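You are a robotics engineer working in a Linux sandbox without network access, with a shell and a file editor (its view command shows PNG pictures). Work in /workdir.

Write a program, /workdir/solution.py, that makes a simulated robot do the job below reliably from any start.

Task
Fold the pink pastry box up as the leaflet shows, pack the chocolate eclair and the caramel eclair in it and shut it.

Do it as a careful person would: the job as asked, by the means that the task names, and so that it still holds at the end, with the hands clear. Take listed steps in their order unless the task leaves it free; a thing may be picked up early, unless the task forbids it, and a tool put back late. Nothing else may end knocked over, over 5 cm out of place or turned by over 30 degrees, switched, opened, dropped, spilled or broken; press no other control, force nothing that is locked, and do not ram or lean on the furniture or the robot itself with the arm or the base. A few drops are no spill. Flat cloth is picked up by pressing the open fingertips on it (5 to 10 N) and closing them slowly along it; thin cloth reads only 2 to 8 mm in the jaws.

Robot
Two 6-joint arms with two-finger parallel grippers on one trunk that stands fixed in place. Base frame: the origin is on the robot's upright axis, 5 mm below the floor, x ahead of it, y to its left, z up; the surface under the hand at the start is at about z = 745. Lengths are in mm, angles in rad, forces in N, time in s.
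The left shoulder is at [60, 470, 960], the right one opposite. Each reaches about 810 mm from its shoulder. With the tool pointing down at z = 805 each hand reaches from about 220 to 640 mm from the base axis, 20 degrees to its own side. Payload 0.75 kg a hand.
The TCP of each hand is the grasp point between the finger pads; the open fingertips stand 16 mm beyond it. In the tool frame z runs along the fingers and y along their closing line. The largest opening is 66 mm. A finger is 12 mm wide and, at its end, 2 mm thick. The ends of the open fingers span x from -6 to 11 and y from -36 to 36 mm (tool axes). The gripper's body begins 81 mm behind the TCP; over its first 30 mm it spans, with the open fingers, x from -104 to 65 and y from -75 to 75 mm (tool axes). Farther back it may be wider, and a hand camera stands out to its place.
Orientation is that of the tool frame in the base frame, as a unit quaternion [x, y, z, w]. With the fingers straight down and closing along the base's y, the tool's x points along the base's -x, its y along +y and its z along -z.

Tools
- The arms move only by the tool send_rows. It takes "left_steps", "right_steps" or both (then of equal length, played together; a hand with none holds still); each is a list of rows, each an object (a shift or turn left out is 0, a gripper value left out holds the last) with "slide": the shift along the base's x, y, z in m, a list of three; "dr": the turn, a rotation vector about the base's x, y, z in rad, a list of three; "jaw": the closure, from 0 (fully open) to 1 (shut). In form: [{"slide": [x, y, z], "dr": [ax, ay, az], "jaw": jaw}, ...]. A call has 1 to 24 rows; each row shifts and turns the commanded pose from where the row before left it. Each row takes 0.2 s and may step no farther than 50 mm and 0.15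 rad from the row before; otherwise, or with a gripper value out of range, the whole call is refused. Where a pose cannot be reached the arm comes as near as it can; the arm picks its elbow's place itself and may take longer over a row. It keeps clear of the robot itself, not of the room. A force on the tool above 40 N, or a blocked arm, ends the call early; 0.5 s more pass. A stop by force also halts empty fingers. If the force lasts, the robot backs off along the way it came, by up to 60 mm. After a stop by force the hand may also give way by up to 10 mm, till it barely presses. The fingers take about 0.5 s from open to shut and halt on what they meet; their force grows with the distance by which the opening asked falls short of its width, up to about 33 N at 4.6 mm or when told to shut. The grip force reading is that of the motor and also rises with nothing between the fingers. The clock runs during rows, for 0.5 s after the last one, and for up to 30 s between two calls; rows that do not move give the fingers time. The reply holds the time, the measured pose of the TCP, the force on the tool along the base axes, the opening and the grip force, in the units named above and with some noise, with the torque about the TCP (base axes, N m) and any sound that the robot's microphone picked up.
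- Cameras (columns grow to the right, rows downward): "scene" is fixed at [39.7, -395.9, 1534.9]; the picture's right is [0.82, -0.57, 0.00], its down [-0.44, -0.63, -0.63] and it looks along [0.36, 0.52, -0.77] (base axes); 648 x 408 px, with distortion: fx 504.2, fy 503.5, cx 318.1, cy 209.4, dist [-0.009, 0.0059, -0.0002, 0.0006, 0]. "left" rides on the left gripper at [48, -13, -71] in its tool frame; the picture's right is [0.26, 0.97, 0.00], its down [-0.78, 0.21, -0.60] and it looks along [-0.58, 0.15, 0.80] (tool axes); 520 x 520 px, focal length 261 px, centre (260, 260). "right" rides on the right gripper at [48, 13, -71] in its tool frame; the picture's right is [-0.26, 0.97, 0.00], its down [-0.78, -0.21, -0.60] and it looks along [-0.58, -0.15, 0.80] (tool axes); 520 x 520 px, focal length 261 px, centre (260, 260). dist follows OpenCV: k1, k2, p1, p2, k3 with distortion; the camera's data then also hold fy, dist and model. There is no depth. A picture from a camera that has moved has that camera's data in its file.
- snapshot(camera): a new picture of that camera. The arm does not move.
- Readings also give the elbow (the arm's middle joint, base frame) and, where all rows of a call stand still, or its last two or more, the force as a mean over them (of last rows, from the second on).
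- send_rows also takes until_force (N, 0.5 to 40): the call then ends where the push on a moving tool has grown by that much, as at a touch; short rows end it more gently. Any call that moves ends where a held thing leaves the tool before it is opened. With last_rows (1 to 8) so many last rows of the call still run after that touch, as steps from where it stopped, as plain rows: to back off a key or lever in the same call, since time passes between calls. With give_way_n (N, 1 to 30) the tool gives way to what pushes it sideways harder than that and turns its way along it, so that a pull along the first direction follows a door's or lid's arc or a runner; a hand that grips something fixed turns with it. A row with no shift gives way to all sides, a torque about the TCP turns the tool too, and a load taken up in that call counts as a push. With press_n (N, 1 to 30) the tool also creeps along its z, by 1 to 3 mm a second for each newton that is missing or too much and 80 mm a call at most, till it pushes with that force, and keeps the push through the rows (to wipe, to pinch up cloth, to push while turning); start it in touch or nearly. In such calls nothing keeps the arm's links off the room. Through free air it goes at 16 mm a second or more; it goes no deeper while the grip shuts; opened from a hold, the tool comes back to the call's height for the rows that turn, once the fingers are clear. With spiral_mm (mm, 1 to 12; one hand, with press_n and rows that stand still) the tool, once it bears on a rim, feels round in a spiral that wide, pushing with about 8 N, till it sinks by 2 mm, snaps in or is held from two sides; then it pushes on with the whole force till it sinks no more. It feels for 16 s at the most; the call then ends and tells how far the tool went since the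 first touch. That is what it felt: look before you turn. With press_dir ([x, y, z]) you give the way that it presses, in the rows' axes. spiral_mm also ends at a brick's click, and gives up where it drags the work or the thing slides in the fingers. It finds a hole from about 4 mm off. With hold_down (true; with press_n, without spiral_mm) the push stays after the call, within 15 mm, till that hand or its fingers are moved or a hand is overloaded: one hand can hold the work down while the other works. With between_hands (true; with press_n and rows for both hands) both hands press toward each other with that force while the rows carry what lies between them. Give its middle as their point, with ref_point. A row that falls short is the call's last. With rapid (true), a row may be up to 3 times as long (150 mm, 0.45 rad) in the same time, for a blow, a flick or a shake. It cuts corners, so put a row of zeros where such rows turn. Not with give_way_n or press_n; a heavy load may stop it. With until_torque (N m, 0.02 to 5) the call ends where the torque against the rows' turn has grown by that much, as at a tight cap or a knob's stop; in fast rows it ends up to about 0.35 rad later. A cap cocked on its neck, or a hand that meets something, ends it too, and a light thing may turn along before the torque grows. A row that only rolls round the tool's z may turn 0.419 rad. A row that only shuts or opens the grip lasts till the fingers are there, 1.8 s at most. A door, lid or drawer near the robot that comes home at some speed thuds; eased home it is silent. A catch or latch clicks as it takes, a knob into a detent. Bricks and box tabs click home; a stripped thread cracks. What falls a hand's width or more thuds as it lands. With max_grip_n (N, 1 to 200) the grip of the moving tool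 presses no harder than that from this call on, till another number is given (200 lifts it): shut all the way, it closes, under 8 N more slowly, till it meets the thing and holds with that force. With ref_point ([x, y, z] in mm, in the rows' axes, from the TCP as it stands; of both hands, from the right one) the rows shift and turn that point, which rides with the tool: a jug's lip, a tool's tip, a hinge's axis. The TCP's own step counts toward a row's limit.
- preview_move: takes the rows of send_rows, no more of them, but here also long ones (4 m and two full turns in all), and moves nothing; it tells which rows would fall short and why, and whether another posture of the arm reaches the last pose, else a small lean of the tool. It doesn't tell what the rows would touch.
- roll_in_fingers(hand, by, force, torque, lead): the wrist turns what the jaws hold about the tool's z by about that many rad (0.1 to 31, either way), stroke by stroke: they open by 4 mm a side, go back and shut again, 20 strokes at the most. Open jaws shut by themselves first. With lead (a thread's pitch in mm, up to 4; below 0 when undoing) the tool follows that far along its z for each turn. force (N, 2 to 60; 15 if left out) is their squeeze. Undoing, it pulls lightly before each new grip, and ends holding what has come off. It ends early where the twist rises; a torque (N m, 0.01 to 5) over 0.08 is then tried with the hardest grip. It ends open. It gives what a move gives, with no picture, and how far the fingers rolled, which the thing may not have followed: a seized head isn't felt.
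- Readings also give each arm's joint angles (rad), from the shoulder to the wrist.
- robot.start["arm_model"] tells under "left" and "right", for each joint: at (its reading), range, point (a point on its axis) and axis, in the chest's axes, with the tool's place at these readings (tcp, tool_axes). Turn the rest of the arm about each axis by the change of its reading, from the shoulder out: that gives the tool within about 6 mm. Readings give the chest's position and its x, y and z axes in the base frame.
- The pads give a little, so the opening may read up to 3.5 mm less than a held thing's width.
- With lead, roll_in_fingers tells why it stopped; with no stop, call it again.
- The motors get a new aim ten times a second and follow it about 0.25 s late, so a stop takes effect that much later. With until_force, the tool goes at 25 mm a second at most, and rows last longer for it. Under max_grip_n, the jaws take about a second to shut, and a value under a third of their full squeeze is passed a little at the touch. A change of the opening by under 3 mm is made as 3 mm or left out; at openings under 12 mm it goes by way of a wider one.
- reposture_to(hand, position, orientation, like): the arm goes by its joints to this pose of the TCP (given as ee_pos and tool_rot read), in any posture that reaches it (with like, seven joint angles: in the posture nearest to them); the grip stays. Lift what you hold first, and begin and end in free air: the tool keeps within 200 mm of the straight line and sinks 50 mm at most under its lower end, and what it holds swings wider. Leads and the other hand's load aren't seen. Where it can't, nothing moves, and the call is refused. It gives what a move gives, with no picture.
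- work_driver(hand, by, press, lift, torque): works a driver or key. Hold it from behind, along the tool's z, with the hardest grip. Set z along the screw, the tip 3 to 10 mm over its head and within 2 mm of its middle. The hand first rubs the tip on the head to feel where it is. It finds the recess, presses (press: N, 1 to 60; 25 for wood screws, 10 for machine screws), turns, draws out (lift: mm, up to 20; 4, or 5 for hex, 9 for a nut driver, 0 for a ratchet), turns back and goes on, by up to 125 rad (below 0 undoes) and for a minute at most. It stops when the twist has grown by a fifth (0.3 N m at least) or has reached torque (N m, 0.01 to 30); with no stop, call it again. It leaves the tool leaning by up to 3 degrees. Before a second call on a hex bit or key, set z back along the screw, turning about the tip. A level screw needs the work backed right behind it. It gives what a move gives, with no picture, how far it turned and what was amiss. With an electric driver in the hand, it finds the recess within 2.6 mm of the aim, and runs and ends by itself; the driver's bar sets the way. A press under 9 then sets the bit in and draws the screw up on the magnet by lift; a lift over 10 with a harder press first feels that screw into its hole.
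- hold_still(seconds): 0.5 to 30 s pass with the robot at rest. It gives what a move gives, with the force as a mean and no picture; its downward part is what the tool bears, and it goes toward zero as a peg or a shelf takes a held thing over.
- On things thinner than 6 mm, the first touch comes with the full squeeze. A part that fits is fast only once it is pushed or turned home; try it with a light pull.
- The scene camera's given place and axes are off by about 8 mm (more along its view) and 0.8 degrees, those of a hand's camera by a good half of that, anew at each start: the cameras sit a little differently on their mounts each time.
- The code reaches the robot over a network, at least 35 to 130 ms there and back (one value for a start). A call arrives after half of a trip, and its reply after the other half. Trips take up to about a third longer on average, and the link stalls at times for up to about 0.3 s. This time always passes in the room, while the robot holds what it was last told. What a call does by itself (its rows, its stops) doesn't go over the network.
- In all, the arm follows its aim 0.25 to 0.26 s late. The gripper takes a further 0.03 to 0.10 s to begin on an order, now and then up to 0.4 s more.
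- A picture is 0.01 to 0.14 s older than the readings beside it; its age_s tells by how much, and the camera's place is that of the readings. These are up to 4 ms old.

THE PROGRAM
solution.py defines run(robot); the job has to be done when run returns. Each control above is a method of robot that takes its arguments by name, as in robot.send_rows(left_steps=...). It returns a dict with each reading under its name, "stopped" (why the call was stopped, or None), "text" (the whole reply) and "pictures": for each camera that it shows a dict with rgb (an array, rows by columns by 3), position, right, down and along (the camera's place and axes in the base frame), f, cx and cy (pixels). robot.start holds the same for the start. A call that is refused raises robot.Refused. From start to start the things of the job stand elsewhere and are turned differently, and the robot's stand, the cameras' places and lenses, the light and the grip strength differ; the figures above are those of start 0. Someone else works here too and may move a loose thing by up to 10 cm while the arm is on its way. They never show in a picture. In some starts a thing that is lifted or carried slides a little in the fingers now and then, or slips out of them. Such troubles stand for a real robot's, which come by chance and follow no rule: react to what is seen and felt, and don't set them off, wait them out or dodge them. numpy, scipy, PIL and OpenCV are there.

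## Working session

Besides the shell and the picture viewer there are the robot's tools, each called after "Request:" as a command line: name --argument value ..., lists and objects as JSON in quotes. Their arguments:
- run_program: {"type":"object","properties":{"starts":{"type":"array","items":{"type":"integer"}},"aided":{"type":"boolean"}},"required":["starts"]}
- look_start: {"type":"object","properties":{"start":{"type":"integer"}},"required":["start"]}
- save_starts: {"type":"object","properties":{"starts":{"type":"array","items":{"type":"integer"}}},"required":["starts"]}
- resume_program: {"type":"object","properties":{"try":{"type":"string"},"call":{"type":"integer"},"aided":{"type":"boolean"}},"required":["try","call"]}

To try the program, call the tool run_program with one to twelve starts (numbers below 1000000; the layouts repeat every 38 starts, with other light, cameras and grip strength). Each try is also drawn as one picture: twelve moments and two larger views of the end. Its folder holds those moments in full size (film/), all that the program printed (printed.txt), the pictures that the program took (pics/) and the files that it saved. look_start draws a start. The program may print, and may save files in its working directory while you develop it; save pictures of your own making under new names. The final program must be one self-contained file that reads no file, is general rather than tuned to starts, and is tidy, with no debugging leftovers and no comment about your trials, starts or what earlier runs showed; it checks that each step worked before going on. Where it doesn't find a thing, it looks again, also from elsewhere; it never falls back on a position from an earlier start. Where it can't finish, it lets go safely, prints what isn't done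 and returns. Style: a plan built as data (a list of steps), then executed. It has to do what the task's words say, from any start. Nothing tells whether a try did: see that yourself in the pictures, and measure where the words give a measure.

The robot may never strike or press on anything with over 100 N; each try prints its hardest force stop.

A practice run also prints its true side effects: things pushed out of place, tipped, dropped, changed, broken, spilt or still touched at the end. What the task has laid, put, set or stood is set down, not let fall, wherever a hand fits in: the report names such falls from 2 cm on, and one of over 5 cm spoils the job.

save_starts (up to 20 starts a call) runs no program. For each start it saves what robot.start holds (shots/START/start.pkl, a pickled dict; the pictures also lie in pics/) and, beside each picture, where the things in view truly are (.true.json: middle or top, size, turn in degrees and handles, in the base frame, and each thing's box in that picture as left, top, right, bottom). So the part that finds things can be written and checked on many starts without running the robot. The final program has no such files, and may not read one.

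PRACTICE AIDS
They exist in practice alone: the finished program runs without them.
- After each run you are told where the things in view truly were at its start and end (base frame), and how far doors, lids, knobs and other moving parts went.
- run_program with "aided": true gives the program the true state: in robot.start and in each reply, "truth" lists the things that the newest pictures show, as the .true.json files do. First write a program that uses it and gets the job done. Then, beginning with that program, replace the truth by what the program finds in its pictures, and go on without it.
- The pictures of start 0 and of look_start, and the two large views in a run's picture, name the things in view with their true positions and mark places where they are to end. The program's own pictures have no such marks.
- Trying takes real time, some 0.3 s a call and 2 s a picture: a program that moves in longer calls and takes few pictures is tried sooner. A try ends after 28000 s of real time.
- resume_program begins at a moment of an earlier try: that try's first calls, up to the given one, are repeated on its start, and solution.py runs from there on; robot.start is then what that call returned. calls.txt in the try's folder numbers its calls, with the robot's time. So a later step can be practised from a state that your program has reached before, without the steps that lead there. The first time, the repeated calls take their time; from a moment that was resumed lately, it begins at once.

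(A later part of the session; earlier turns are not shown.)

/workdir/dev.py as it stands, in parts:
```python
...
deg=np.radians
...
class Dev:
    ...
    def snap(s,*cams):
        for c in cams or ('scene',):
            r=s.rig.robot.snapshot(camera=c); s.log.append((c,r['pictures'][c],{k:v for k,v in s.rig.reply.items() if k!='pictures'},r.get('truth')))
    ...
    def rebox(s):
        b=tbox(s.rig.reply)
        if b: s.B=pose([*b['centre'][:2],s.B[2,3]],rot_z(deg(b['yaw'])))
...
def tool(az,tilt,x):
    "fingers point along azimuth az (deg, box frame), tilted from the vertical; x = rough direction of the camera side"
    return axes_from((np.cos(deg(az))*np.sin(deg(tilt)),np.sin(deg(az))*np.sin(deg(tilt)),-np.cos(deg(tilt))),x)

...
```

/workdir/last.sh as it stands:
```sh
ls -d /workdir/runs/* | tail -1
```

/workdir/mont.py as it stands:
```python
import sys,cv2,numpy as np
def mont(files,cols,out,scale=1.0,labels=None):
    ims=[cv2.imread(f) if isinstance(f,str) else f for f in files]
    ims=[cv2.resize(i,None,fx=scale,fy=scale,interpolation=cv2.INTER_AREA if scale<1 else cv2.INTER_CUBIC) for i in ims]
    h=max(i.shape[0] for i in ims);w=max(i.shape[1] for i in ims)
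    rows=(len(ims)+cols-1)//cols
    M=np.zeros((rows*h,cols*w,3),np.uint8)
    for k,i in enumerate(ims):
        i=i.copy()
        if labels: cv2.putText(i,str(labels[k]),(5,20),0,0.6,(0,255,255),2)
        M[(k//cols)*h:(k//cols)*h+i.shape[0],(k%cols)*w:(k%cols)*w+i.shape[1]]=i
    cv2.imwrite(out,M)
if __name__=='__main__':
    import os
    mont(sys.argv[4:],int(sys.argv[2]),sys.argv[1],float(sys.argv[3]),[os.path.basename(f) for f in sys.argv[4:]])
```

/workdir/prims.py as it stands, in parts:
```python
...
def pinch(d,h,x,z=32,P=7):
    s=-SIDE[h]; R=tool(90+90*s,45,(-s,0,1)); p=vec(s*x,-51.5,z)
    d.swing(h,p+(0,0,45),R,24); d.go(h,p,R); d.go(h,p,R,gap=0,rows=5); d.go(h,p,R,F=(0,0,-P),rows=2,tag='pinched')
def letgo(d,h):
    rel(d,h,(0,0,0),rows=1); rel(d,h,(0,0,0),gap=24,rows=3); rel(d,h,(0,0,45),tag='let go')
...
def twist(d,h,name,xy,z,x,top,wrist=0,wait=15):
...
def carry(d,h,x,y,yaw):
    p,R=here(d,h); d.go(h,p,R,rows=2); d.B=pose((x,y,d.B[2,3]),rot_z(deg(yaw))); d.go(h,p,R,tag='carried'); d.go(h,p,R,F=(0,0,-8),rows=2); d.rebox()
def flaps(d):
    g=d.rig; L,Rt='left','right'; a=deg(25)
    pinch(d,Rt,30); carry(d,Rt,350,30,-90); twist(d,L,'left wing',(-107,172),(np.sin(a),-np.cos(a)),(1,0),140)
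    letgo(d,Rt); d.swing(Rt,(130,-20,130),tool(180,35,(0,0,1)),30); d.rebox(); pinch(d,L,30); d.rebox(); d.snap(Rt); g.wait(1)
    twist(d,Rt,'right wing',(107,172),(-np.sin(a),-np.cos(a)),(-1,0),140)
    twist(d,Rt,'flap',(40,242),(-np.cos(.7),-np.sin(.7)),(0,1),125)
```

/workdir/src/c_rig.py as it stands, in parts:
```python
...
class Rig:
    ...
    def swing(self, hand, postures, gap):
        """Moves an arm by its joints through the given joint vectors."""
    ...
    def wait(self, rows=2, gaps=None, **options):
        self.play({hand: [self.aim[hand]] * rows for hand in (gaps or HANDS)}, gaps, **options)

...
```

```bash
cd /workdir; cat dev.py prims.py solution.py
```

```text
# dev helpers: loads the source parts, adds truth printing
import glob,pickle,sys,os,time
for _f in sorted(glob.glob('/workdir/src/*.py')): exec(compile(open(_f).read(),_f,'exec'))
np.set_printoptions(suppress=True,linewidth=200,precision=2)
deg=np.radians
SHORT={'front wall':'F','back wall':'B','lid':'lid','tuck flap':'flap'}
for _n in('left','right'): SHORT.update({_n+' front ear':_n[0]+'fe',_n+' back ear':_n[0]+'be',_n+' outer wall':_n[0]+'o',_n+' wall top':_n[0]+'t',_n+' inner wall':_n[0]+'i',_n+' lid wing':_n[0]+'w'})
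def tangles(r): return {SHORT[t['name'][16:]]:t['now'] for t in r.get('truth') or [] if t['name'][16:] in SHORT}
def tbox(r):
    for t in r.get('truth') or []:
        if t['name']=='pink pastry box': return t
SEEN={}
class Dev:
    def __init__(s,robot,st=None):
        if st is None:
            ids=pickle.load(open('/workdir/ids.pkl','rb')); st=min(ids,key=lambda k:np.abs(ids[k]-np.r_[robot.start['left_ee_pos'],robot.start['right_ee_pos']]).sum())
        s.st=st
        sys.stdout=open('out.txt','w',buffering=1)
        s.rig=Rig(robot); cal=pickle.load(open('/workdir/cal.pkl','rb')); s.B=cal[st]; s.log=[]
        for h in HANDS: vars(s.rig.arms[h]).update(cal[st,h])
    def resume(s,run):
        g=s.rig; C=pickle.load(open(f'/workdir/runs/{run}/calls.pkl','rb')); c=min(C,key=lambda c:abs(c[0]['time_s']-g.reply.get('time_s',1e9)))
        g.adrift=set(); g.reply=c[0]; g.command,g.aim,g.drag=map(dict,c[1:4])
        for e in C:
            if e[0]['time_s']<=c[0]['time_s']: ANG.update(e[5] if len(e)>5 else tnames(e[0]))
        if len(c)>4: g.force=dict(c[4])
        if hasattr(g.robot,'T'): g.robot.T=dict(g.command); g.robot.q=dict(g.aim)
        s.rebox()
    def show(s,tag='',hands=HANDS):
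        g=s.rig; r=g.reply; o=f"{tag} t={r['time_s']:.0f}"
        for h in ([hands] if isinstance(hands,str) else hands):
            p=(inv(s.B)@g.tip(h))[:3,3]; e=p-(inv(s.B)@g.goal(h))[:3,3]
            o+=f" {h[0]}{p.round(1)} e{e.round(1)} F{(s.B[:3,:3].T@r[h+'_ft_force']).round(0)} g{g.gap(h):.0f}"
        b=tbox(r)
        if b:
            v=np.r_[b['centre'],b['yaw'],b['tilt']]
            if np.abs(v-SEEN.get('box',0)).max()>1.5: SEEN['box']=v; o+=f" box{apply(inv(s.B),b['centre']).round(0)} {b['yaw']:.0f}/{b['tilt']:.0f}"
        for k,v in sorted(tangles(r).items()):
            if abs(v-SEEN.get(k,0))>2: SEEN[k]=v; o+=f' {k}={v:.0f}'
        print(' '.join(o.split()).replace('. ',' ').replace('.]',']').replace('[ ','['),*g.sounds); g.sounds=[]
    def snap(s,*cams):
        for c in cams or ('scene',):
            r=s.rig.robot.snapshot(camera=c); s.log.append((c,r['pictures'][c],{k:v for k,v in s.rig.reply.items() if k!='pictures'},r.get('truth')))
    def save(s): pickle.dump(s.log,open('log.pkl','wb')); pickle.dump(CALLS,open('calls.pkl','wb'))
    def T(s,p,R): return s.B@pose(p,R)
    def go(s,h,P,R,speed=60,gap=None,tag=None,F=(0,0,0),rows=1,counter=.6):
        P=np.atleast_2d(P); Rs=R if isinstance(R,list) else [R]*len(P); g=s.rig
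        F=np.atleast_2d(F)@s.B[:3,:3].T; tg={h:[s.T(p,r) for p,r in zip(P,Rs)]}; fs={h:F}; o=OTHER[h]
        if g.force[o][2]<-8 and (np.abs(F[:,:2]).max()>0 or np.abs(g.force[o][:2]).max()>0):
            tg[o]=[g.goal(o)]; fs[o]=np.c_[-counter*F[:,:2],np.full(len(F),g.force[o][2])]
        g.move(tg,speed,{h:gap},fs,rows)
        if tag is not None: s.show(tag,h)
    def swing(s,h,p,R,gap=None,wrist=0):
        s.rig.travel(h,s.T(p,R),s.rig.gap(h) if gap is None else gap,box_points(s.B,ANG),s.B[2,3],wrist)
    def hold(s,h,x,y,R,P=16,z=None,gap=0,on=3):
        z=on-points_of(hand_parts(h,pose(R=R),gap)[:2])[:,2].min()
        s.swing(h,(x,y,z+15),R,gap); s.go(h,(x,y,z),R,40); s.go(h,(x,y,z),R,F=(0,0,-P),rows=3,tag='hold')
    def unhold(s,h,up=20):
        T=inv(s.B)@s.rig.goal(h); s.go(h,T[:3,3],T[:3,:3],rows=2); s.go(h,T[:3,3]+(0,0,up),T[:3,:3])
    def rebox(s):
        b=tbox(s.rig.reply)
        if b: s.B=pose([*b['centre'][:2],s.B[2,3]],rot_z(deg(b['yaw'])))
_play=Rig.play
def play(g,paths,gaps=None,forces=None,**kw):
    n=max(map(len,paths.values())); c=[]
    for i in sorted({*range(0,n,2),n-1}):
        P={}
        for h in HANDS:
            gp=np.atleast_1d(g.gap(h) if (gaps or {}).get(h) is None else gaps[h])
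            P[h]=hand_parts(h,g.arms[h].tip(paths[h][min(i,len(paths[h])-1)] if h in paths else g.aim[h]),gp[min(i,len(gp)-1)])
        body=np.vstack([points_of(P[h][2:]) for h in HANDS])
        c.append((hands_apart(*P.values()),STAND.distance(body).min(),body[:,2].min()-getattr(g,'ztab',735)))
    c=np.min(c,0)
    if c.min()<6: print('  CLEAR hands/stand/table',c.round(0))
    _play(g,paths,gaps,forces,**kw)
Rig.play=play
_note=Rig.note
CALLS=[]; ANG={}
def tnames(r): return {t['name'][16:].replace(' wall top',' top').replace(' wall','').replace('lid wing','wing').replace('tuck ',''):t['now'] for t in r.get('truth') or [] if t['name'][16:] in SHORT}
def note(g,r):
    _note(g,r); ANG.update(tnames(r)); CALLS.append(({k:v for k,v in r.items() if k not in('pictures','text')},dict(g.command),dict(g.aim),dict(g.drag),dict(g.force),dict(ANG)))
    for k,v in r.items():
        if not k.startswith(('left_','right_','chest')) and 'allow a turn' not in k and k not in('stopped','text','time_s','truth','pictures','arm_model'): print('  REPLY',k,':',v)
Rig.note=note
def tool(az,tilt,x):
    "fingers point along azimuth az (deg, box frame), tilted from the vertical; x = rough direction of the camera side"
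    return axes_from((np.cos(deg(az))*np.sin(deg(tilt)),np.sin(deg(az))*np.sin(deg(tilt)),-np.cos(deg(tilt))),x)

def fin(p,R,back,gap):
    "tip position that puts the finger lying toward `back` at p"
    y=R[:,1]*np.sign(R[:,1]@back); return np.asarray(p,float)-y*gap/2

FACE={n:p.points for n,p in PANELS.items()}
def boxclear(h,T,gap,angles,skip=(),fingers=True):
    P=hand_parts(h,T,gap)[0 if fingers else 2:]
    out={n:distance_to(P,apply(F,FACE[n])).min()-1.5 for n,F in folded(angles).items() if n not in skip}
    n=min(out,key=out.get); return round(float(out[n]),1),n
def otool(az,tilt,roll): return tool(az,max(tilt,1e-3),(-np.cos(deg(az)),-np.sin(deg(az)),-.3))@rot_z(deg(roll))

def snug(h,name,ang,xy,R,gap,side):
    "tip position with the finger `side` (0: both) at flat point xy of the panel, just touching its outer face"
    F=folded(ang)[name]; n=F[:3,2]; p=apply(F,(*xy,0))-R[:,1]*side*gap/2; card=apply(F,PANELS[name].points-(0,0,1.5))
    lo,hi=-3,40
    for _ in range(9):
        m=(lo+hi)/2; P=[x for x,sd in zip(hand_parts(h,pose(p-n*m,R),gap),(-1,1)) if side in(0,sd)]
        q=apply(inv(F),points_of(P)); q[:,2]=np.minimum(q[:,2],1.5)
        if min(distance_to(P,card).min(),PANELS[name].solid.distance(q).min())<0: lo=m
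        else: hi=m
    return p-n*hi,n
def sweep(d,h,name,keys,Ft,side=0,speed=40,step=10,split=3,extra=lambda a:{},Fx=0,skip=()):
    "keys: (angle, xy, R, gap)"
    out=[]
    for (a0,x0,R0,g0),(a1,x1,R1,g1) in zip(keys,keys[1:]):
        for t in np.linspace(0,1,1+int(np.ceil(abs(a1-a0)/step)))[1:]:
            a=a0+(a1-a0)*t; R=blend(pose(R=R0),pose(R=R1),t)[:3,:3]; gp=g0+(g1-g0)*t; ang={**ANG,name:a,**extra(a)}
            p,n=snug(h,name,ang,np.array(x0)*(1-t)+np.array(x1)*t,R,gp,side); out.append((a,p,R,gp,n*Ft+vec(Fx,0,0)))
            c=boxclear(h,pose(p,R),gp,ang,(name,*skip))
            if c[0]<1: print('  CLEAR box',round(a),c)
    for I in np.array_split(range(len(out)),split):
        A,P,Rs,G,F=zip(*[out[i] for i in I]); n=len(d.rig.line(h,[d.T(p,R) for p,R in zip(P,Rs)],speed))
        d.go(h,P,list(Rs),speed,np.interp(np.linspace(0,len(G)-1,n),range(len(G)),G),f'{name} {A[-1]:.0f}',F)
def here(d,h): T=inv(d.B)@d.rig.goal(h); return T[:3,3],T[:3,:3]
def rel(d,h,dp,**k): p,R=here(d,h); d.go(h,p+dp,R,**k)
def assume(d,**k):
    if hasattr(d.rig.robot,'T'): ANG.update({n.replace('_',' '):v for n,v in k.items()})
import sys; sys.path.insert(0,'/workdir')
from dev import *
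Z=vec(0,0,1)
def pry(d,h,c,o,L,N,top,G=66,Ft=2.5,xd=(0,-1,0),side=0,tilt=12,again=False):
    "c: point on crease, o: outward direction"
    o=vec(*o,0); c=vec(*c,0); R=tool(np.degrees(np.arctan2(-o[1],-o[0])),tilt,xd); f=lambda r,z:fin(c+o*r+Z*z,R,o,G); side=np.zeros(3)+side
    if not again: d.swing(h,f(L+8,20),R,G)
    d.go(h,f(L+7,7),R)
    d.go(h,f(L+5,0),R,30,F=(0,0,-2)); z0=(inv(d.B)@d.rig.tip(h))[2,3]-f(0,0)[2]
    d.go(h,f(L,z0),R,10,F=-N*o-2*Z+side,tag=f'push z0={z0:.1f}')
    for A,v in((np.degrees(vec(2,4,6,8)/L),10),(np.arange(np.degrees(12/L),top+1,4),40)):
        if not len(A): break
        rad=[o*np.cos(a)+Z*np.sin(a) for a in deg(A)]; tan=[Z*np.cos(a)-o*np.sin(a) for a in deg(A)]
        d.go(h,[f(0,z0)+L*r for r in rad],R,v,F=[-N*r+Ft*t*min(1,.3+a/20)+side for r,t,a in zip(rad,tan,A)],tag=f'a{A[-1]:.0f}')
    d.go(h,f(L+8,1+L*rad[-1][2]*.6),R,30,rows=3,tag='off')
def slide(d,h,x,y,yaw,at=(-40,0),P=12):
    R=tool(0,10,(-1,0,0)); d.swing(h,(*at,40),R,66); d.snap(h); d.hold(h,*at,R,P,gap=66)
    d.B=pose((x,y,d.B[2,3]),rot_z(deg(yaw))); d.go(h,(*at,4),R,50,F=(0,0,-P),tag='slid'); d.unhold(h,40); d.show('',h); d.rebox()
def ear(d,h,e,top=150,wait=15):
    s=-SIDE[h]; n=f'{h} {e} ear'; xy=(s*114,-84 if e=='front' else 84)
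    R=tool(90+90*s,42,(s,.5,-1)) if e=='front' else tool(90+68*s,48,(0,1,0))
    p,nn=snug(h,n,{**ANG,n:-3},xy,R,0,0); d.swing(h,p-6*nn-30*R[:,2],R,0); d.go(h,p-6*nn,R)
    sweep(d,h,n,[(0,xy,R,0),(top,xy,R,0)],1.5,speed=60,step=15,split=2)
    d.rig.wait(wait)
    sweep(d,h,n,[(top,xy,R,0),(60,xy,R,0)],0,speed=80,step=15,split=1); assume(d,**{n:82})
    rel(d,h,-35*R[:,2],tag='out')
def pinch(d,h,x,z=32,P=7):
    s=-SIDE[h]; R=tool(90+90*s,45,(-s,0,1)); p=vec(s*x,-51.5,z)
    d.swing(h,p+(0,0,45),R,24); d.go(h,p,R); d.go(h,p,R,gap=0,rows=5); d.go(h,p,R,F=(0,0,-P),rows=2,tag='pinched')
def letgo(d,h):
    rel(d,h,(0,0,0),rows=1); rel(d,h,(0,0,0),gap=24,rows=3); rel(d,h,(0,0,45),tag='let go')
def nudge_back(d,h,to=97):
    s=-SIDE[h]; R=tool(90+90*s,60,(0,-1,0)); n=h+' wing'
    P=[apply(folded({**ANG,'back':a})[n],(s*105,168,-4)) for a in np.linspace(ANG['back']-8,to,6)]
    d.swing(h,P[0]-40*R[:,2],R,0); d.go(h,P[0],R); d.go(h,P[1:],R,tag='nudged'); d.go(h,P[3:5][::-1],R); assume(d,back=80); rel(d,h,-45*R[:,2],tag='out')
def side(d,h,y=-15):
    s=-SIDE[h]
    pry(d,h,(s*144,-24),(s,0),54.1,8,0,Ft=2.3)
    way=lambda *a,**k:sideway(d,h,y,*a,**k); y0=y; y=-24
    way([(1,205,7,25,66,0,0)]); way([(1,203,0,25,66,0,-2)],speed=30); z0=(inv(d.B)@d.rig.tip(h))[2,3]-here(d,h)[0][2]
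    way([(1,197.5,z0,25,66,-7,-1)],f'push z0={z0:.1f}',10)
    way([(1,197,z0+8,25,66,-7,1.5)],'z8',12); way([(1,195,20,34,66,-6,2),(1,187,38,50,66,-3,2)],'z38',30); way([(1,165,45,55,58,-2,1.5)],'in',30); y=y0
    def arc(a,t,G,f=38):
        a,b=deg(a),deg(a+f); return 1,83.2+62*np.cos(a)+20*np.cos(b)+2*np.sin(b),1.5+62*np.sin(a)+20*np.sin(b)-2*np.cos(b),t,G,-2*np.sin(b),2*np.cos(b)
    way([arc(a,55,50) for a in(30,)],'o30'); way([arc(a,55,50) for a in(45,60)],'o60'); way([arc(a,55,50) for a in(75,90)],'o90')
    way([(1,56,77,50,40,-1,-3)],'p65'); way([(1,50,77,35,0,-1,-2.5)],rows=3); way([(-1,44,77,10,0,-1,-2.5)],'p72'); way([(-1,44,77,10,60,-1,-2.5)],'opened',rows=6)
    for w in [(-1,40,60,10,60,0,-2.5),(-1,45,42,8,50,1,-2.5),(-1,56,27,4,35,1.5,-2),(-1,60,18,2,30,2,-1),(-1,63,15,2,24,2,-1)]: way([w],f'z{w[2]}')
    way([(-1,79,16,0,0,0,0)],'shut',rows=5); g=d.rig
    g.note(g.robot.send_rows(**{h+'_steps':[{'slide':[0,0,0],'dr':[0,0,0],'jaw':1}]*5},max_grip_n=9))
    rel(d,h,(0,0,-2),F=(0,0,-16),rows=4,tag='down16'); rel(d,h,(0,0,-3),F=(0,0,-18),rows=6,tag='down18'); rel(d,h,(0,0,2),rows=2)
    g.wait(4,{h:30},max_grip_n=200); d.show('open',h); rel(d,h,(0,-15,65),tag='up'); assume(d,**{h+' inner':90,h+' top':90,h+' outer':90})
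    R=here(d,h)[1]; d.go(h,(s*78,-5,75),R,gap=0,rows=4); d.go(h,(s*78,-5,62),R,30); d.go(h,(s*78,-5,60),R,F=(0,0,-8),rows=2,tag='ridge8'); rel(d,h,(0,0,0),rows=2); rel(d,h,(0,-10,30),tag='up')
def sideway(d,h,y,W,tag=None,speed=50,rows=1):
    s=-SIDE[h]
    Rs=[rot((deg(np.interp(u,[90,150],[22,0])),0,0))@tool(90+90*s,t,(0,-1,0)) for f,u,z,t,G,*_ in W]; P=[fin((s*u,y,z),R,(f*s,0,0),G) for (f,u,z,t,G,*_),R in zip(W,Rs)]
    n=max(rows,len(d.rig.line(h,[d.T(p,R) for p,R in zip(P,Rs)],speed))); G=ramp([[d.rig.gap(h)]]+[[w[4]] for w in W],n)[:,0]
    d.go(h,P,Rs,speed,G,tag,[(s*w[5],0,w[6]) for w in W],rows=n)
def back(d,place):
    g=d.rig; L,Rt='left','right'; n='left wing'
    d.swing(L,(-140,160,60),tool(0,12,(0,-1,0)),66)
    d.hold(Rt,45,155,tool(150,42,(1,-1,0))); d.rebox(); d.snap(L)
    pry(d,L,(-71.9,165),(-1,0),45.8,9,45,Ft=3); assume(d,left_wing=22)
    G=40; R0=tool(0,50,(0,-1,0)); sd=np.sign(R0[2,1]); f=lambda p,R:np.array(p)+R[:,1]*sd*G/2
    d.swing(L,f((-135,165,22),R0),R0,G,-1)
    d.unhold(Rt); d.hold(Rt,60,-22,tool(140,50,(1,-1,0))); d.rebox()
    d.go(L,[f((-125,165,7),R0),f((-92,165,5),R0)],R0,tag='under')
    grip=pose((-85,168,1.5),tool(0,90,(0,-1,0)))
    def on(W,**k):
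        T=[folded({'back':a,n:w})[n]@grip for a,w in W]; d.go(L,[t[:3,3] for t in T],[t[:3,:3] for t in T],**k)
    on([(0,45)],gap=np.linspace(G,0,7)[1:],rows=6,tag='pinch')
    on([(a,np.interp(a,[0,110],[45,-12])) for a in np.arange(10,121,10)],tag='b120')
    d.unhold(Rt,10); R=tool(205,38,(0,-1,0)); d.go(Rt,[(150,-10,40),(190,10,80)],[here(d,Rt)[1],R],120)
    on([(130,-12),(140,-12)],F=(0,0,-2),tag='b142'); assume(d,back=135,lid=10); d.rebox()
    at=lambda a,off:apply(folded({'back':a})['back'],(20,98,-off))
    d.go(Rt,[(120,30,110),at(135,25)],R,120); d.go(Rt,at(136,3),R,tag='over')
    Bm=d.B[:3,:3]
    g.move({Rt:[d.T(at(a,3),R) for a in(143,149,155)],L:[d.B@folded({'back':a,'lid':l,n:w})[n]@grip for a,l,w in((143,-5,-12),(149,-25,-10),(155,-48,-4))]},40,forces={Rt:vec((0,-4,-8),(0,-4,-12),(0,-4,-13))@Bm.T,L:vec(0,0,0)})
    g.wait(24); d.snap('scene',Rt); g.wait(1); d.show('held')
    g.move({Rt:[d.T(at(a,3),R) for a in(145,135)],L:[d.B@folded({'back':a,'lid':l})[n]@grip for a,l in((145,-30),(135,-24))]},40,forces={Rt:vec(0,-2,-3)@Bm.T,L:vec(0,0,0)})
    g.move({Rt:[d.T(at(a,4),tool(az,t,(0,-1,0))) for a,az,t in((120,210,45),(100,210,55))],L:[d.B@folded({'back':a,'lid':l})[n]@grip for a,l in((120,-24),(100,-24))]},60,forces={Rt:vec(0,0,0),L:vec(0,0,0)}); d.show('eased')
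    rel(d,Rt,(150,30,20),speed=120,tag='out')
    d.B=pose((*place[:2],d.B[2,3]),rot_z(deg(place[2]))); T=folded({'back':90,'lid':-22,n:5})[n]@grip; d.go(L,T[:3,3],T[:3,:3],tag='carried')
    rel(d,L,(0,0,0),gap=40,rows=4,tag='open'); rel(d,L,(-55,0,0),tag='out'); assume(d,back=88,lid=-22,left_wing=10,left_back_ear=-20,right_back_ear=-20); d.snap('scene'); g.wait(1); d.rebox(); d.show('rest')
def front(d):
    g=d.rig; L,Rt='left','right'
    d.hold(Rt,30,-15,otool(170,41,-90),P=16); d.rebox()
    pry(d,L,(-80,-72),(-1,0),47.3,7,46,Ft=1.5,side=(0,1,0)); assume(d,left_front_ear=18); d.rebox()
    G=40; R0=tool(0,55,(0,-1,0)); sd=np.sign(R0[2,1]); f=lambda p,R,G=G:np.array(p)+R[:,1]*sd*G/2
    d.go(L,f((-140,-88,20),R0),R0,100,gap=G)
    d.go(L,[f((-132,-88,6),R0),f((-92,-88,5),R0)],R0,tag='under')
    d.go(L,[f((-84,-88,7),R0),f((-66,-88,9),R0)],R0,30,F=(2,0,3),tag='in')
    A=np.arange(20,91,10); Rs=[tool(0,np.interp(a,[10,90],[55,45]),(0,-1,0))@rot_z(-deg(np.interp(a,[10,90],[0,90]))) for a in A]
    d.go(L,[f((-62,-51.5-r*np.cos(a)-1.5*np.sin(a),1.5+r*np.sin(a)-1.5*np.cos(a)),R) for a,R,r in zip(deg(A),Rs,np.interp(A,[20,90],[38,33]))],Rs,50,F=[(0,4*np.sin(a),4*np.cos(a)) for a in deg(A)],tag=f'f{A[-1]}')
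    d.go(L,(-62,-51.5,34.5),Rs[-1],gap=np.linspace(G,0,7)[1:],rows=6,F=[(0,4,0),(0,4,0),(0,0,0)],tag='pinch')
    rel(d,L,(0,0,0),F=(0,0,-6),rows=3,tag='press'); assume(d,front=88)
    d.unhold(Rt,30); d.rebox()
def twist(d,h,name,xy,z,x,top,wrist=0,wait=15):
    grip=pose((*xy,1.5),axes_from((*z,0),(*x,0))); A0=dict(ANG)
    at=lambda a:folded({**A0,name:a})[name]@grip
    def on(A,**k): T=[at(a) for a in A]; d.go(h,[t[:3,3] for t in T],[t[:3,:3] for t in T],**k)
    T=at(A0.get(name,0)); d.swing(h,T[:3,3]-45*T[:3,2],T[:3,:3],30,wrist); on([A0.get(name,0)]); rel(d,h,(0,0,0),gap=0,rows=5,tag='grip')
    for A in np.array_split(np.linspace(10,top,14),3):
        print('  ',boxclear(h,at(A[-1]),3,{**A0,name:A[-1]},(name,))); on(A,speed=80,tag=f'{name} {A[-1]:.0f}')
    d.rig.wait(wait); on(np.linspace(top,.57*top,6),speed=80); assume(d,**{name:.57*top})
    rel(d,h,(0,0,0),gap=20,rows=3); rel(d,h,-40*here(d,h)[1][:,2],tag='out')
def carry(d,h,x,y,yaw):
    p,R=here(d,h); d.go(h,p,R,rows=2); d.B=pose((x,y,d.B[2,3]),rot_z(deg(yaw))); d.go(h,p,R,tag='carried'); d.go(h,p,R,F=(0,0,-8),rows=2); d.rebox()
def flaps(d):
    g=d.rig; L,Rt='left','right'; a=deg(25)
    pinch(d,Rt,30); carry(d,Rt,350,30,-90); twist(d,L,'left wing',(-107,172),(np.sin(a),-np.cos(a)),(1,0),140)
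    letgo(d,Rt); d.swing(Rt,(130,-20,130),tool(180,35,(0,0,1)),30); d.rebox(); pinch(d,L,30); d.rebox(); d.snap(Rt); g.wait(1)
    twist(d,Rt,'right wing',(107,172),(-np.sin(a),-np.cos(a)),(-1,0),140)
    twist(d,Rt,'flap',(40,242),(-np.cos(.7),-np.sin(.7)),(0,1),125)
import sys; sys.path.insert(0,'/workdir')
from prims import *
def run(robot):
  d=Dev(robot,36); d.resume('043_start36'); g=d.rig; L,Rt='left','right'
  try:
    flaps(d); d.snap('scene',L,Rt); g.wait(1); d.show('end')
  finally: d.save()
```

```bash
cd /workdir; ls runs/043_start36 runs/043_start36/pics runs/044_start36 runs/044_start36/pics; cat fake.py jq.py; cat runs/044_start36/out.txt | head -60
```

```text
runs/043_start36:
calls.pkl
calls.txt
film
film.png
log.pkl
out.txt
pics
printed.txt
solution.py

runs/043_start36/pics:
243_scene.json
243_scene.png
244_left.json
244_left.png
245_right.json
245_right.png

runs/044_start36:
calls.pkl
calls.txt
film
film.png
log.pkl
out.txt
pics
printed.txt
solution.py

runs/044_start36/pics:
253_right.json
253_right.png
290_scene.json
290_scene.png
291_left.json
291_left.png
292_right.json
292_right.png
# dry run of solution.py on an ideal robot
import sys,pickle,runpy
from dev import *
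class Fake:
    class Refused(Exception): pass
    def __init__(s,start):
        s.start=start; s.q={h:np.delete(start[h+'_joint angles'],2) for h in HANDS}; s.r=dict(start); s.T={h:pose(start[h+'_ee_pos'],Rotation.from_quat(start[h+'_tool_rot']).as_matrix()) for h in HANDS}
    def out(s):
        for h in HANDS: T=forward(h,s.q[h]); s.r.update({h+'_ee_pos':T[:3,3],h+'_tool_rot':Rotation.from_matrix(T[:3,:3]).as_quat(),h+'_joint angles':np.insert(s.q[h],2,0)})
        return dict(s.r)
    def send_rows(s,**k):
        for h in HANDS:
            for r in k.get(h+'_steps',[]):
                s.T[h]=pose(s.T[h][:3,3]+1000*np.array(r['slide']),rot(r['dr'])@s.T[h][:3,:3])
                a=Arm(h); c=a.follow(s.T[h]@TIP,s.q[h])[0]; c=a.follow(s.T[h]@TIP,c)[0]; c=c+a.sag*weight_torques(h,c); fr=a.friction+LOAD_FRICTION*np.abs(weight_torques(h,c)); s.q[h]=np.clip(s.q[h],c-fr,c+fr)
                if 'jaw' in r: s.r[h+'_finger_gap']=66*(1-r['jaw'])
        s.r['time_s']+=.5+.2*len(k.get('left_steps') or k['right_steps']); return s.out()
    def reposture_to(s,**k): return s.out()
    def hold_still(s,seconds): s.r["time_s"]+=seconds; return s.out()
    def snapshot(s,camera): return {'pictures':s.start['pictures']}
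import os; os.makedirs('/tmp/f',exist_ok=True); st=pickle.load(open(f'shots/{sys.argv[1]}/start.pkl','rb')); st['time_s']=float(sys.argv[2]) if len(sys.argv)>2 else 0.; os.chdir('/tmp/f')
try: runpy.run_path('/workdir/solution.py')['run'](Fake(st))
finally:
    sys.stdout=sys.__stdout__; L=open('out.txt').read().split('\n'); print(*[a+' before '+b[:18] for a,b in zip(L,L[1:]) if 'CLEAR' in a][:25],sep='\n'); print('last:',L[-2][:100])
from dev import *
def jq(h,p,R,places=((380,40,-90),(380,110,-90))):
    o=''
    for x,y,a in places:
        q=inverse(h,pose((x,y,740),rot_z(deg(a)))@pose(p,R)@inv(TIP)); o+=f" {None if q is None else q.round(1)}"
    return o
if __name__=='__main__':
  for h in HANDS:
    s=-SIDE[h]
    for xd in (1,-1):
      for u,z,t in((215,20,55),(215,20,45),(175,7,12),(85,104,40),(35,58,22),(80,16,2)): print(h,xd,u,z,t,jq(h,(s*u,-8,z),tool(90+90*s,t,(0,xd,0))))
def feas(h,Ts,place):
    "per wrist sign: joint-limit margin; then least |q5|, and reach margin in mm"
    B=pose((*place[:2],740),rot_z(deg(place[2]))); W=[B@T@inv(TIP) for T in Ts]
    reach=600-max(np.linalg.norm(T[:3,3]-T[:3,2]*WRIST_TO_TCP-shoulder(h)) for T in W); Q=[inverse(h,T) for T in W]
    if any(q is None for q in Q): return f'far{reach:.0f}'
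    Q=np.array(Q); o=''
    for sg in(1,-1):
        q=Q.copy()
        if sg<0: q[:,3]=wrap(q[:,3]+np.pi); q[:,4]*=-1; q[:,5]=wrap(q[:,5]+np.pi)
        q=np.unwrap(q,axis=0); o+=f'{min((q-JOINT_LOW).min(),(JOINT_HIGH-q).min()):.1f}/'
    return o+f's{Q[:,4].min():.2f} r{reach:.0f}'
lid t=343 l[-47.5 74.6 120.7] e[0.5 0.7 -0.8] F[-1 -4 1] g2 box[0 1 2] -86/0 B=89 lbe=89 li=84 lid=-18 lo=90 lt=95 lw=3 rfe=89 ro=90 rt=89
carried t=344 l[-49.4 76.3 121.6] e[-1.4 2.4 0.1] F[1 7 -4] g2 box[-1 3 2] -89/0 rbe=89 ri=91 rw=-6
flap 45 t=350 r[39 103.6 169.1] e[4 1.2 -5.1] F[-5 13 -3] g55 box[-0 -11 4] -96/1 F=89 flap=10 lfe=89 rw=-1
flap 90 t=351 r[43.1 93.1 155.3] e[8.1 9.5 -1.6] F[-0 11 2] g59 box[-7 -17 2] -100/0 flap=12
flap 130 t=352 r[43.9 87.6 136.3] e[8.9 11.6 0.5] F[3 6 6] g49
flap 165 t=353 r[41.5 84.3 122.8] e[6.5 9 0.8] F[6 -2 4] g23 box[-6 -15 3] -97/1 flap=6
pinched t=355 r[39.7 77.7 122.6] e[4.7 5.3 -0.3] F[-4 11 -2] g0 box[-4 -10 3] -95/1 flap=4
out t=361 r[79 58.6 170.2] e[4 4.2 -2.8] F[-4 6 -3] g40 box[-3 -9 5] -93/2 flap=-0
right wing 45 t=366 r[97.6 76.4 105.4] e[0.9 -1.2 -2.2] F[-1 9 -3] g55 box[-6 -6 5] -94/2 rw=23
right wing 90 t=367 r[85.2 73.5 105.4] e[8.9 5.3 -5.2] F[11 -2 0] g60 box[-13 -11 6] -98/1 rw=26
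right wing 130 t=368 r[70.9 80.1 106.4] e[15.5 12.2 -4.3] F[16 -4 3] g50 box[-18 -5 4] -98/2 rw=30
right wing 165 t=369 r[53.5 81.7 108.8] e[10.1 11.5 -1 ] F[8 -3 2] g24 box[-13 -9 5] -97/2 rw=12
pinched t=371 r[49.9 75.3 109 ] e[6.5 8 -1.7] F[-0 9 -3] g0 box[-9 -7 5] -95/2
out t=374 l[-128.5 81.2 153.4] e[1.2 -0.8 0.9] F[2 5 -3] g30 box[-11 -12 2] -96/0
left wing 45 t=378 l[-94.1 74 107.3] e[2.6 -3.1 -0.3] F[2 7 -3] g55 box[-5 -31 2] -86/0
left wing 90 t=379 l[-73.8 66.7 111 ] e[2.5 -1 0.5] F[-3 -4 2] g60 box[-1 -38 2] -82/0
left wing 130 t=380 l[-54.8 68 111.2] e[0.6 0.6 0.6] F[-3 -4 2] g50
left wing 165 t=381 l[-44.9 73 110.5] e[-1.5 3.3 0.7] F[-3 -5 3] g24
pinched t=383 l[-43 67.4 110.2] e[0.4 0.5 -0.5] F[2 7 -4] g0
out t=390 l[-106.8 48.4 125.2] e[1.6 -0.5 -0.5] F[2 5 -4] g60 box[-4 -52 2] -74/0
out t=394 r[108.8 48.5 123.7] e[0.3 -0.8 -2.1] F[-4 6 -3] g60 box[-11 -71 2] -83/0
end t=395 l[-83.1 128.4 125.4] e[1.1 -0.8 -0.3] F[3 4 -3] g60 r[132.2 105.9 123.4] e[0.6 -1 -2.3] F[-3 6 -4] g60
```

View /workdir/start0/pics/000_scene.png

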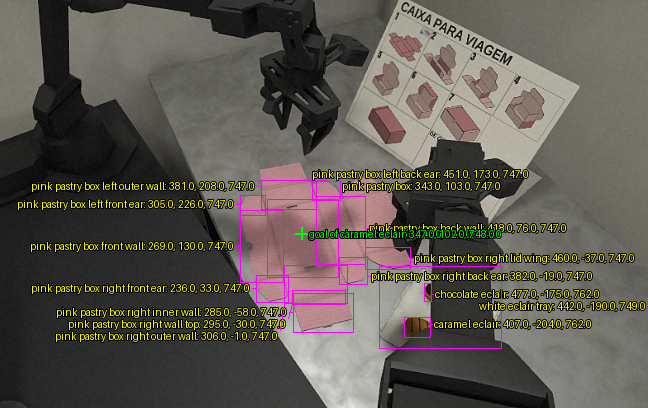

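```bash
cd /workdir; python3 mont.py v/a.png 3 1 runs/043_start36/pics/243_scene.png runs/043_start36/pics/244_left.png runs/043_start36/pics/245_right.png; python3 -c "
import pickle
C=pickle.load(open('runs/043_start36/calls.pkl','rb'))
for t in C[-1][0]['truth']: print({k:v for k,v in t.items() if k not in('box',)})
" | cut -c1-330 | head -20
```

```text
{'name': 'pink pastry box', 'centre': [405.0, 47.0, 735.0], 'size': [166.0, 103.0, 3.0], 'yaw': -86.0, 'tilt': 0, 'foot_top_z': [733.0, 736.0]}
{'name': 'chocolate eclair', 'centre': [464.0, -342.0, 750.0], 'size': [101.0, 35.0, 25.0], 'yaw': 168.0, 'tilt': 0, 'foot_top_z': [737.0, 763.0]}
{'name': 'pink pastry box inside', 'top': [409.0, 47.0, 736.0], 'size': [122.0, 76.0], 'yaw': -86.0}
{'name': 'caramel eclair', 'centre': [477.0, -267.0, 750.0], 'size': [101.0, 36.0, 25.0], 'yaw': 172.0, 'tilt': 0, 'foot_top_z': [737.0, 762.0]}
{'name': 'pink pastry box right wall top', 'centre': [411.0, -33.0, 790.0], 'moves': 'turns', 'axis': [-1.0, -0.07, 0.0], 'pivot': [411.0, -37.0, 790.0], 'now': 88.7, 'shut_open': [90.0, 0.0]}
{'name': 'pink pastry box left wall top', 'centre': [399.0, 127.0, 789.0], 'moves': 'turns', 'axis': [1.0, 0.07, 0.0], 'pivot': [399.0, 131.0, 790.0], 'now': 95.0, 'shut_open': [90.0, 0.0]}
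{'name': 'pink pastry box right lid wing', 'centre': [479.0, -40.0, 838.0], 'handles': [[483.0, -58.0, 848.0]], 'moves': 'turns', 'axis': [-0.32, -0.02, -0.95], 'pivot': [477.0, -20.0, 836.0], 'now': 1.3, 'shut_open': [90.0, 0.0]}
{'name': 'pink pastry box left lid wing', 'centre': [466.0, 143.0, 838.0], 'handles': [[467.0, 162.0, 848.0]], 'moves': 'turns', 'axis': [0.32, 0.02, 0.95], 'pivot': [467.0, 124.0, 836.0], 'now': 3.1, 'shut_open': [90.0, 0.0]}
{'name': 'pink pastry box right outer wall', 'centre': [411.0, -36.0, 762.0], 'moves': 'turns', 'axis': [-1.0, -0.07, 0.0], 'pivot': [411.0, -36.0, 735.0], 'now': 89.5, 'shut_open': [90.0, 0.0]}
{'name': 'pink pastry box left outer wall', 'centre': [399.0, 130.0, 762.0], 'moves': 'turns', 'axis': [1.0, 0.07, 0.0], 'pivot': [399.0, 130.0, 735.0], 'now': 89.5, 'shut_open': [90.0, 0.0]}
{'name': 'pink pastry box right inner wall', 'centre': [410.0, -29.0, 763.0], 'handles': [[410.0, -29.0, 744.0]], 'moves': 'turns', 'axis': [-1.0, -0.07, 0.0], 'pivot': [410.0, -30.0, 790.0], 'now': 90.6, 'shut_open': [90.0, 0.0]}
{'name': 'pink pastry box left inner wall', 'centre': [400.0, 123.0, 762.0], 'handles': [[400.0, 123.0, 743.0]], 'moves': 'turns', 'axis': [1.0, 0.07, 0.0], 'pivot': [400.0, 124.0, 789.0], 'now': 84.2, 'shut_open': [90.0, 0.0]}
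{'name': 'pink pastry box lid', 'centre': [473.0, 52.0, 837.0], 'moves': 'turns', 'axis': [0.07, -1.0, 0.0], 'pivot': [457.0, 51.0, 790.0], 'now': -17.6, 'shut_open': [90.0, 0.0]}
{'name': 'pink pastry box front wall', 'centre': [353.0, 43.0, 762.0], 'moves': 'turns', 'axis': [-0.07, 1.0, 0.0], 'pivot': [354.0, 43.0, 735.0], 'now': 89.4, 'shut_open': [90.0, 0.0]}
{'name': 'pink pastry box tuck flap', 'centre': [496.0, 53.0, 907.0], 'handles': [[501.0, 54.0, 922.0]], 'moves': 'turns', 'axis': [0.07, -1.0, 0.0], 'pivot': [489.0, 53.0, 884.0], 'now': 0.0, 'shut_open': [90.0, 0.0]}
{'name': 'pink pastry box back wall', 'centre': [457.0, 51.0, 762.0], 'moves': 'turns', 'axis': [0.07, -1.0, 0.0], 'pivot': [456.0, 51.0, 735.0], 'now': 89.2, 'shut_open': [90.0, 0.0]}
```

View /workdir/v/a.png

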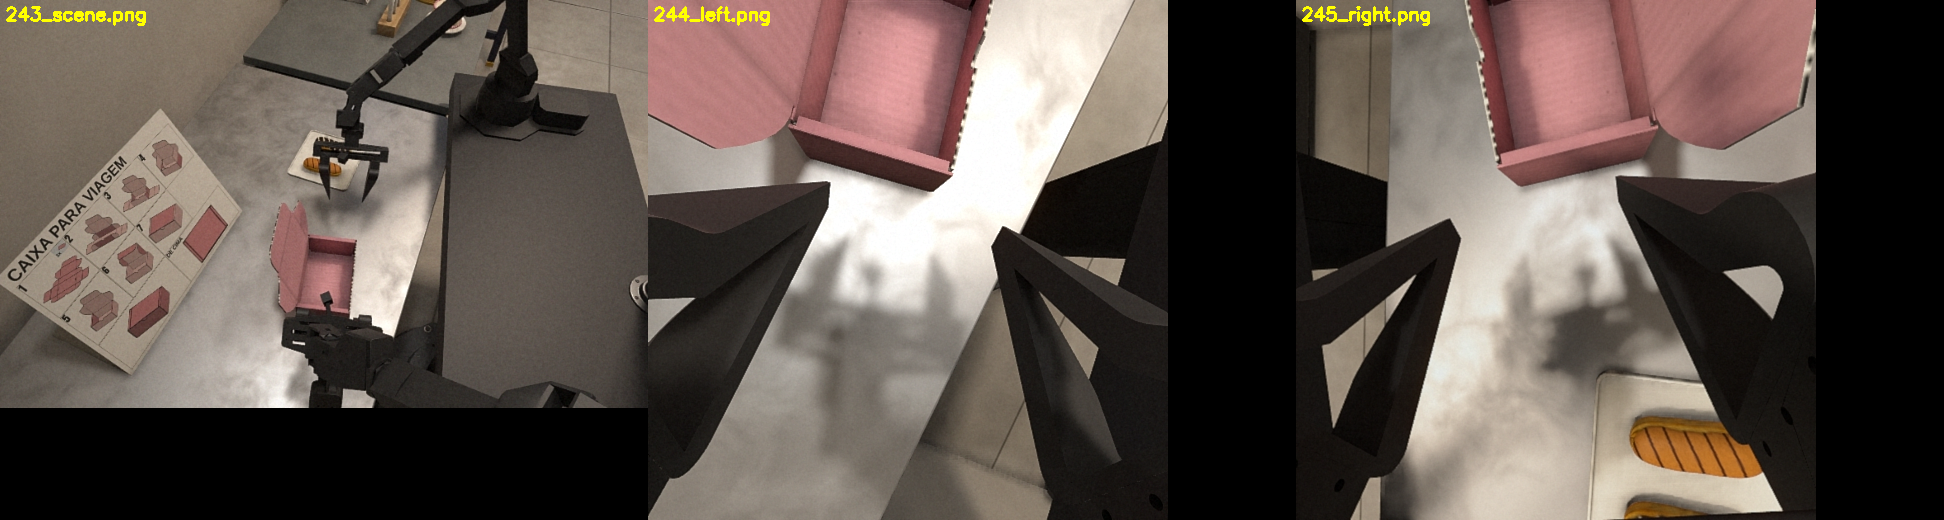

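```bash
cd /workdir; python3 - <<'E'
s=open('prims.py').read()
i=s.index('def flaps(d):')
s=s[:i]+'''def flaps(d):
    g=d.rig; L,Rt='left','right'; a=deg(25)
    pinch(d,Rt,15); carry(d,Rt,350,45,-90); twist(d,L,'left wing',(-107,172),(np.sin(a),-np.cos(a)),(-1,0),140,1)
    d.swing(L,(-130,-20,130),tool(0,35,(0,0,1)),30); carry(d,Rt,350,-45,-90)
    letgo(d,Rt); d.swing(Rt,(130,-20,130),tool(180,35,(0,0,1)),30); d.rebox(); pinch(d,L,15); d.rebox(); d.snap(Rt); g.wait(1)
    twist(d,Rt,'right wing',(107,172),(-np.sin(a),-np.cos(a)),(1,0),140,1)
    twist(d,Rt,'flap',(40,242),(-np.cos(1),-np.sin(1)),(0,1),125,-1)
'''
open('prims.py','w').write(s)
E
python3 fake.py 36 336 2>&1 | tail -20; grep -c . /tmp/f/out.txt; grep "(" /tmp/f/out.txt
```

```text
  CLEAR hands/stand/table [48.  5. 23.] before flap 125 t=427 r[4
  CLEAR hands/stand/table [49.  5. 23.] before out t=435 r[61.7 2
last: end t=436 l[-17.1 -53 23.8] e[-2.1 -1.5 -8.2] F[0 1 0] g0 r[61.7 28.3 193.1] e[0 -0 0.1] F[-0 0 0] g
32
   (27.8, 'lid')
   (24.5, 'lid')
   (-4.6, 'flap')
   (27.8, 'lid')
   (24.4, 'lid')
   (-4.6, 'flap')
   (27.0, 'lid')
   (12.0, 'right wing')
   (-8.9, 'right top')
```

```bash
cd /workdir; python3 - <<'E'
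s=open('prims.py').read()
s=s.replace("a=deg(25)","a=deg(18)").replace("107,172","105,176").replace("(0,1),125,-1)","(0,1),110,-1)").replace("carry(d,Rt,350,-45,-90)","carry(d,Rt,352,-55,-90)").replace("carry(d,Rt,350,45,-90)","carry(d,Rt,352,55,-90)")
open('prims.py','w').write(s)
E
python3 fake.py 36 336 2>&1 | tail -20; grep "(" /tmp/f/out.txt
```

```text
last: end t=435 l[-17.2 -52.9 23.5] e[-2.2 -1.4 -8.5] F[0 1 0] g0 r[62.1 35.1 200.5] e[0.2 -0.2 -0.1] F[-0
   (25.3, 'lid')
   (17.5, 'flap')
   (-4.1, 'flap')
   (25.3, 'lid')
   (17.5, 'flap')
   (-4.5, 'flap')
   (27.0, 'lid')
   (20.0, 'right wing')
   (2.2, 'right wing')
```

Request:
resume_program --try "043_start36" --call 207 --aided true

```text
start 36: the program ran to its end; ended at 445 s after 58 calls; force stops 0; side effects: pastry box front is still touched; pastry box left roll is still touched; picture: runs/045_start36/film.png
truly, at the start (base frame, mm): pink pastry box middle [356.0, 6.0, 735.0], turned -98.0 degrees; chocolate eclair middle [464.0, -342.0, 750.0], turned 168.0 degrees; pink pastry box inside top [360.0, 6.0, 736.0], turned -98.0 degrees; caramel eclair middle [477.0, -267.0, 750.0], turned 172.0 degrees; pink pastry box front wall middle [278.0, 16.0, 735.0], turned to 0.0 degrees (shut 90.0, open 0.0); pink pastry box back wall middle [435.0, -4.0, 735.0], turned to -0.0 degrees (shut 90.0, open 0.0); pink pastry box left outer wall middle [371.0, 116.0, 735.0], turned to -0.0 degrees (shut 90.0, open 0.0); pink pastry box left front ear middle [293.0, 118.0, 735.0], turned to -0.0 degrees (shut 90.0, open 0.0); pink pastry box left back ear middle [447.0, 97.0, 735.0], turned to 0.0 degrees (shut 90.0, open 0.0); pink pastry box right outer wall middle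 [341.0, -104.0, 735.0], turned to -0.0 degrees (shut 90.0, open 0.0); pink pastry box left wall top middle [375.0, 147.0, 735.0], turned to -0.0 degrees (shut 90.0, open 0.0); pink pastry box right front ear middle [266.0, -85.0, 735.0], turned to -0.0 degrees (shut 90.0, open 0.0); pink pastry box right back ear middle [420.0, -106.0, 735.0], turned to 0.0 degrees (shut 90.0, open 0.0); pink pastry box right wall top middle [337.0, -135.0, 735.0], turned to -0.0 degrees (shut 90.0, open 0.0); pink pastry box left inner wall middle [379.0, 176.0, 735.0], turned to -0.0 degrees (shut 90.0, open 0.0); pink pastry box lid middle [511.0, -15.0, 735.0], turned to -0.0 degrees (shut 90.0, open 0.0)
truly, at the end (base frame, mm): pink pastry box middle [349.0, -54.0, 735.0], turned -89.0 degrees; chocolate eclair middle [464.0, -342.0, 750.0], turned 168.0 degrees; pink pastry box inside top [353.0, -54.0, 736.0], turned -89.0 degrees; caramel eclair middle [477.0, -267.0, 750.0], turned 172.0 degrees; pink pastry box front wall middle [298.0, -55.0, 762.0], turned to 89.9 degrees (shut 90.0, open 0.0); pink pastry box left inner wall middle [347.0, 22.0, 762.0], turned to 84.3 degrees (shut 90.0, open 0.0); pink pastry box left wall top middle [347.0, 26.0, 789.0], turned to 94.9 degrees (shut 90.0, open 0.0); pink pastry box left outer wall middle [347.0, 30.0, 762.0], turned to 89.5 degrees (shut 90.0, open 0.0); pink pastry box tuck flap middle [420.0, -52.0, 901.0], turned to 61.4 degrees (shut 90.0, open 0.0); pink pastry box left back ear middle [377.0, 27.0, 761.0], turned to 89.4 degrees (shut 90.0, open 0.0); pink pastry box right lid wing middle [403.0, -129.0, 844.0], turned to 78.7 degrees (shut 90.0, open 0.0); pink pastry box back wall middle [401.0, -53.0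, 762.0], turned to 89.6 degrees (shut 90.0, open 0.0); pink pastry box right front ear middle [322.0, -135.0, 761.0], turned to 89.4 degrees (shut 90.0, open 0.0); pink pastry box right inner wall middle [351.0, -130.0, 763.0], turned to 87.8 degrees (shut 90.0, open 0.0); pink pastry box right wall top middle [351.0, -134.0, 790.0], turned to 91.4 degrees (shut 90.0, open 0.0); pink pastry box left lid wing middle [399.0, 23.0, 844.0], turned to 78.9 degrees (shut 90.0, open 0.0)
truly, parts that move: pink pastry box front wall turns from 90 (shut) to 0 (open) degrees: 0 at the start, 0 to 89.9 on the way, 89.9 at the end; pink pastry box back wall turns from 90 (shut) to 0 (open) degrees: -0 at the start, -0 to 89.7 on the way, 89.6 at the end; pink pastry box left outer wall turns from 90 (shut) to 0 (open) degrees: -0 at the start, -0 to 89.5 on the way, 89.5 at the end; pink pastry box left front ear turns from 90 (shut) to 0 (open) degrees: -0 at the start, -0 to -0 on the way, -0 at the end; pink pastry box left back ear turns from 90 (shut) to 0 (open) degrees: 0 at the start, 0 to 89.4 on the way, 89.4 at the end; pink pastry box right outer wall turns from 90 (shut) to 0 (open) degrees: -0 at the start, -0 to 89.5 on the way, 89.5 at the end; pink pastry box left wall top turns from 90 (shut) to 0 (open) degrees: -0 at the start, -0 to 95 on the way, 94.9 at the end; pink pastry box right front ear turns from 90 (shut) to 0 (open) degrees: -0 at the start, -0 to 89.4 on the way, 89.4 at the end
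```

```bash
cd /workdir; cat $(./last.sh)/out.txt
```

```text
pinched t=342 r[14.6 -50.5 35 ] e[-0.4 1 3 ] F[4 -5 14] g2 box[0 1 2] -87/0 B=89 F=90 li=84 lid=-18 lo=90 lt=95 lw=3 ri=90 ro=90 rt=89
carried t=344 r[15 -49.7 35.1] e[0 1.8 3.1] F[-5 4 -3] g2 box[1 2 2] -90/0
grip t=355 l[-104.9 72.9 122.4] e[0 0.2 -0.5] F[-1 -1 2] g2
   (25.3, 'lid')
left wing 50 t=358 l[-92.9 50.2 130.4] e[0.3 -0.1 -0 ] F[3 6 -0] g2 lw=50
   (17.5, 'flap')
left wing 100 t=360 l[-65.5 43.1 132.8] e[0.6 -0.3 0 ] F[-6 -6 -1] g2 lw=100
   (-4.1, 'flap')
left wing 140 t=362 l[-45.6 53.7 129 ] e[0.9 -0.5 -0.1] F[-9 -8 -2] g2 flap=-5 lw=139
out t=370 l[-78.6 44.9 173.4] e[1.3 0.8 0.7] F[-0 -0 -2] g20 flap=-1 lw=79
carried t=378 r[11.7 -54 35.7] e[-2.3 -0.5 3.7] F[-6 2 -2] g2 box[-3 -3 2] -90/0
let go t=383 r[16.6 -51.3 75.7] e[1.5 -0.5 -1.3] F[-3 4 -3] g24 box[2 1 2] -89/0 ri=88 rt=91
pinched t=392 l[-13 -52.2 33.5] e[2 -0.7 1.5] F[0 0 11] g2
grip t=402 r[106.7 72.6 120.1] e[1.7 -1.9 -2.2] F[3 -5 2] g2
   (25.3, 'lid')
right wing 50 t=404 r[94.7 49.1 128.3] e[1.6 -2.1 -2.2] F[-4 5 -2] g2 rw=49
   (18.6, 'flap')
right wing 100 t=406 r[66.6 42.6 131.4] e[0.4 -1.8 -1.5] F[6 -6 -2] g2 rw=99
   (-3.9, 'flap')
right wing 140 t=408 r[46.8 52.9 127.7] e[0.3 -2.2 -1.4] F[9 -9 -2] g2 flap=-7 rw=138
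out t=417 r[80.4 44.6 172.4] e[0.5 -1 -0.4] F[0 -1 -4] g20 flap=-1 rw=79
grip t=430 r[41.5 98 183 ] e[1.5 -0.4 -0.7] F[-0 2 2] g2
   (27.0, 'lid')
flap 41 t=432 r[41.4 72.8 184.1] e[1.4 0.3 0.3] F[-5 6 1] g2 flap=39
   (20.4, 'right wing')
flap 79 t=434 r[41.5 54.6 169.9] e[1.5 0 1.5] F[-1 1 4] g2 flap=78
   (2.8, 'right wing')
flap 110 t=435 r[41.5 48.5 151.7] e[1.5 -1 1.7] F[2 -2 6] g2 flap=109
out t=444 r[64.7 38.8 199.3] e[3.1 0.7 -1.8] F[-4 4 -3] g20 flap=61 lid=-20
end t=445 l[-12.8 -52.1 33.5] e[2.1 -0.8 1.5] F[-1 -1 11] g2 r[64.8 38.7 199.4] e[3.1 0.7 -1.7] F[-4 4 -2] g20 lbe=89 rfe=89
```

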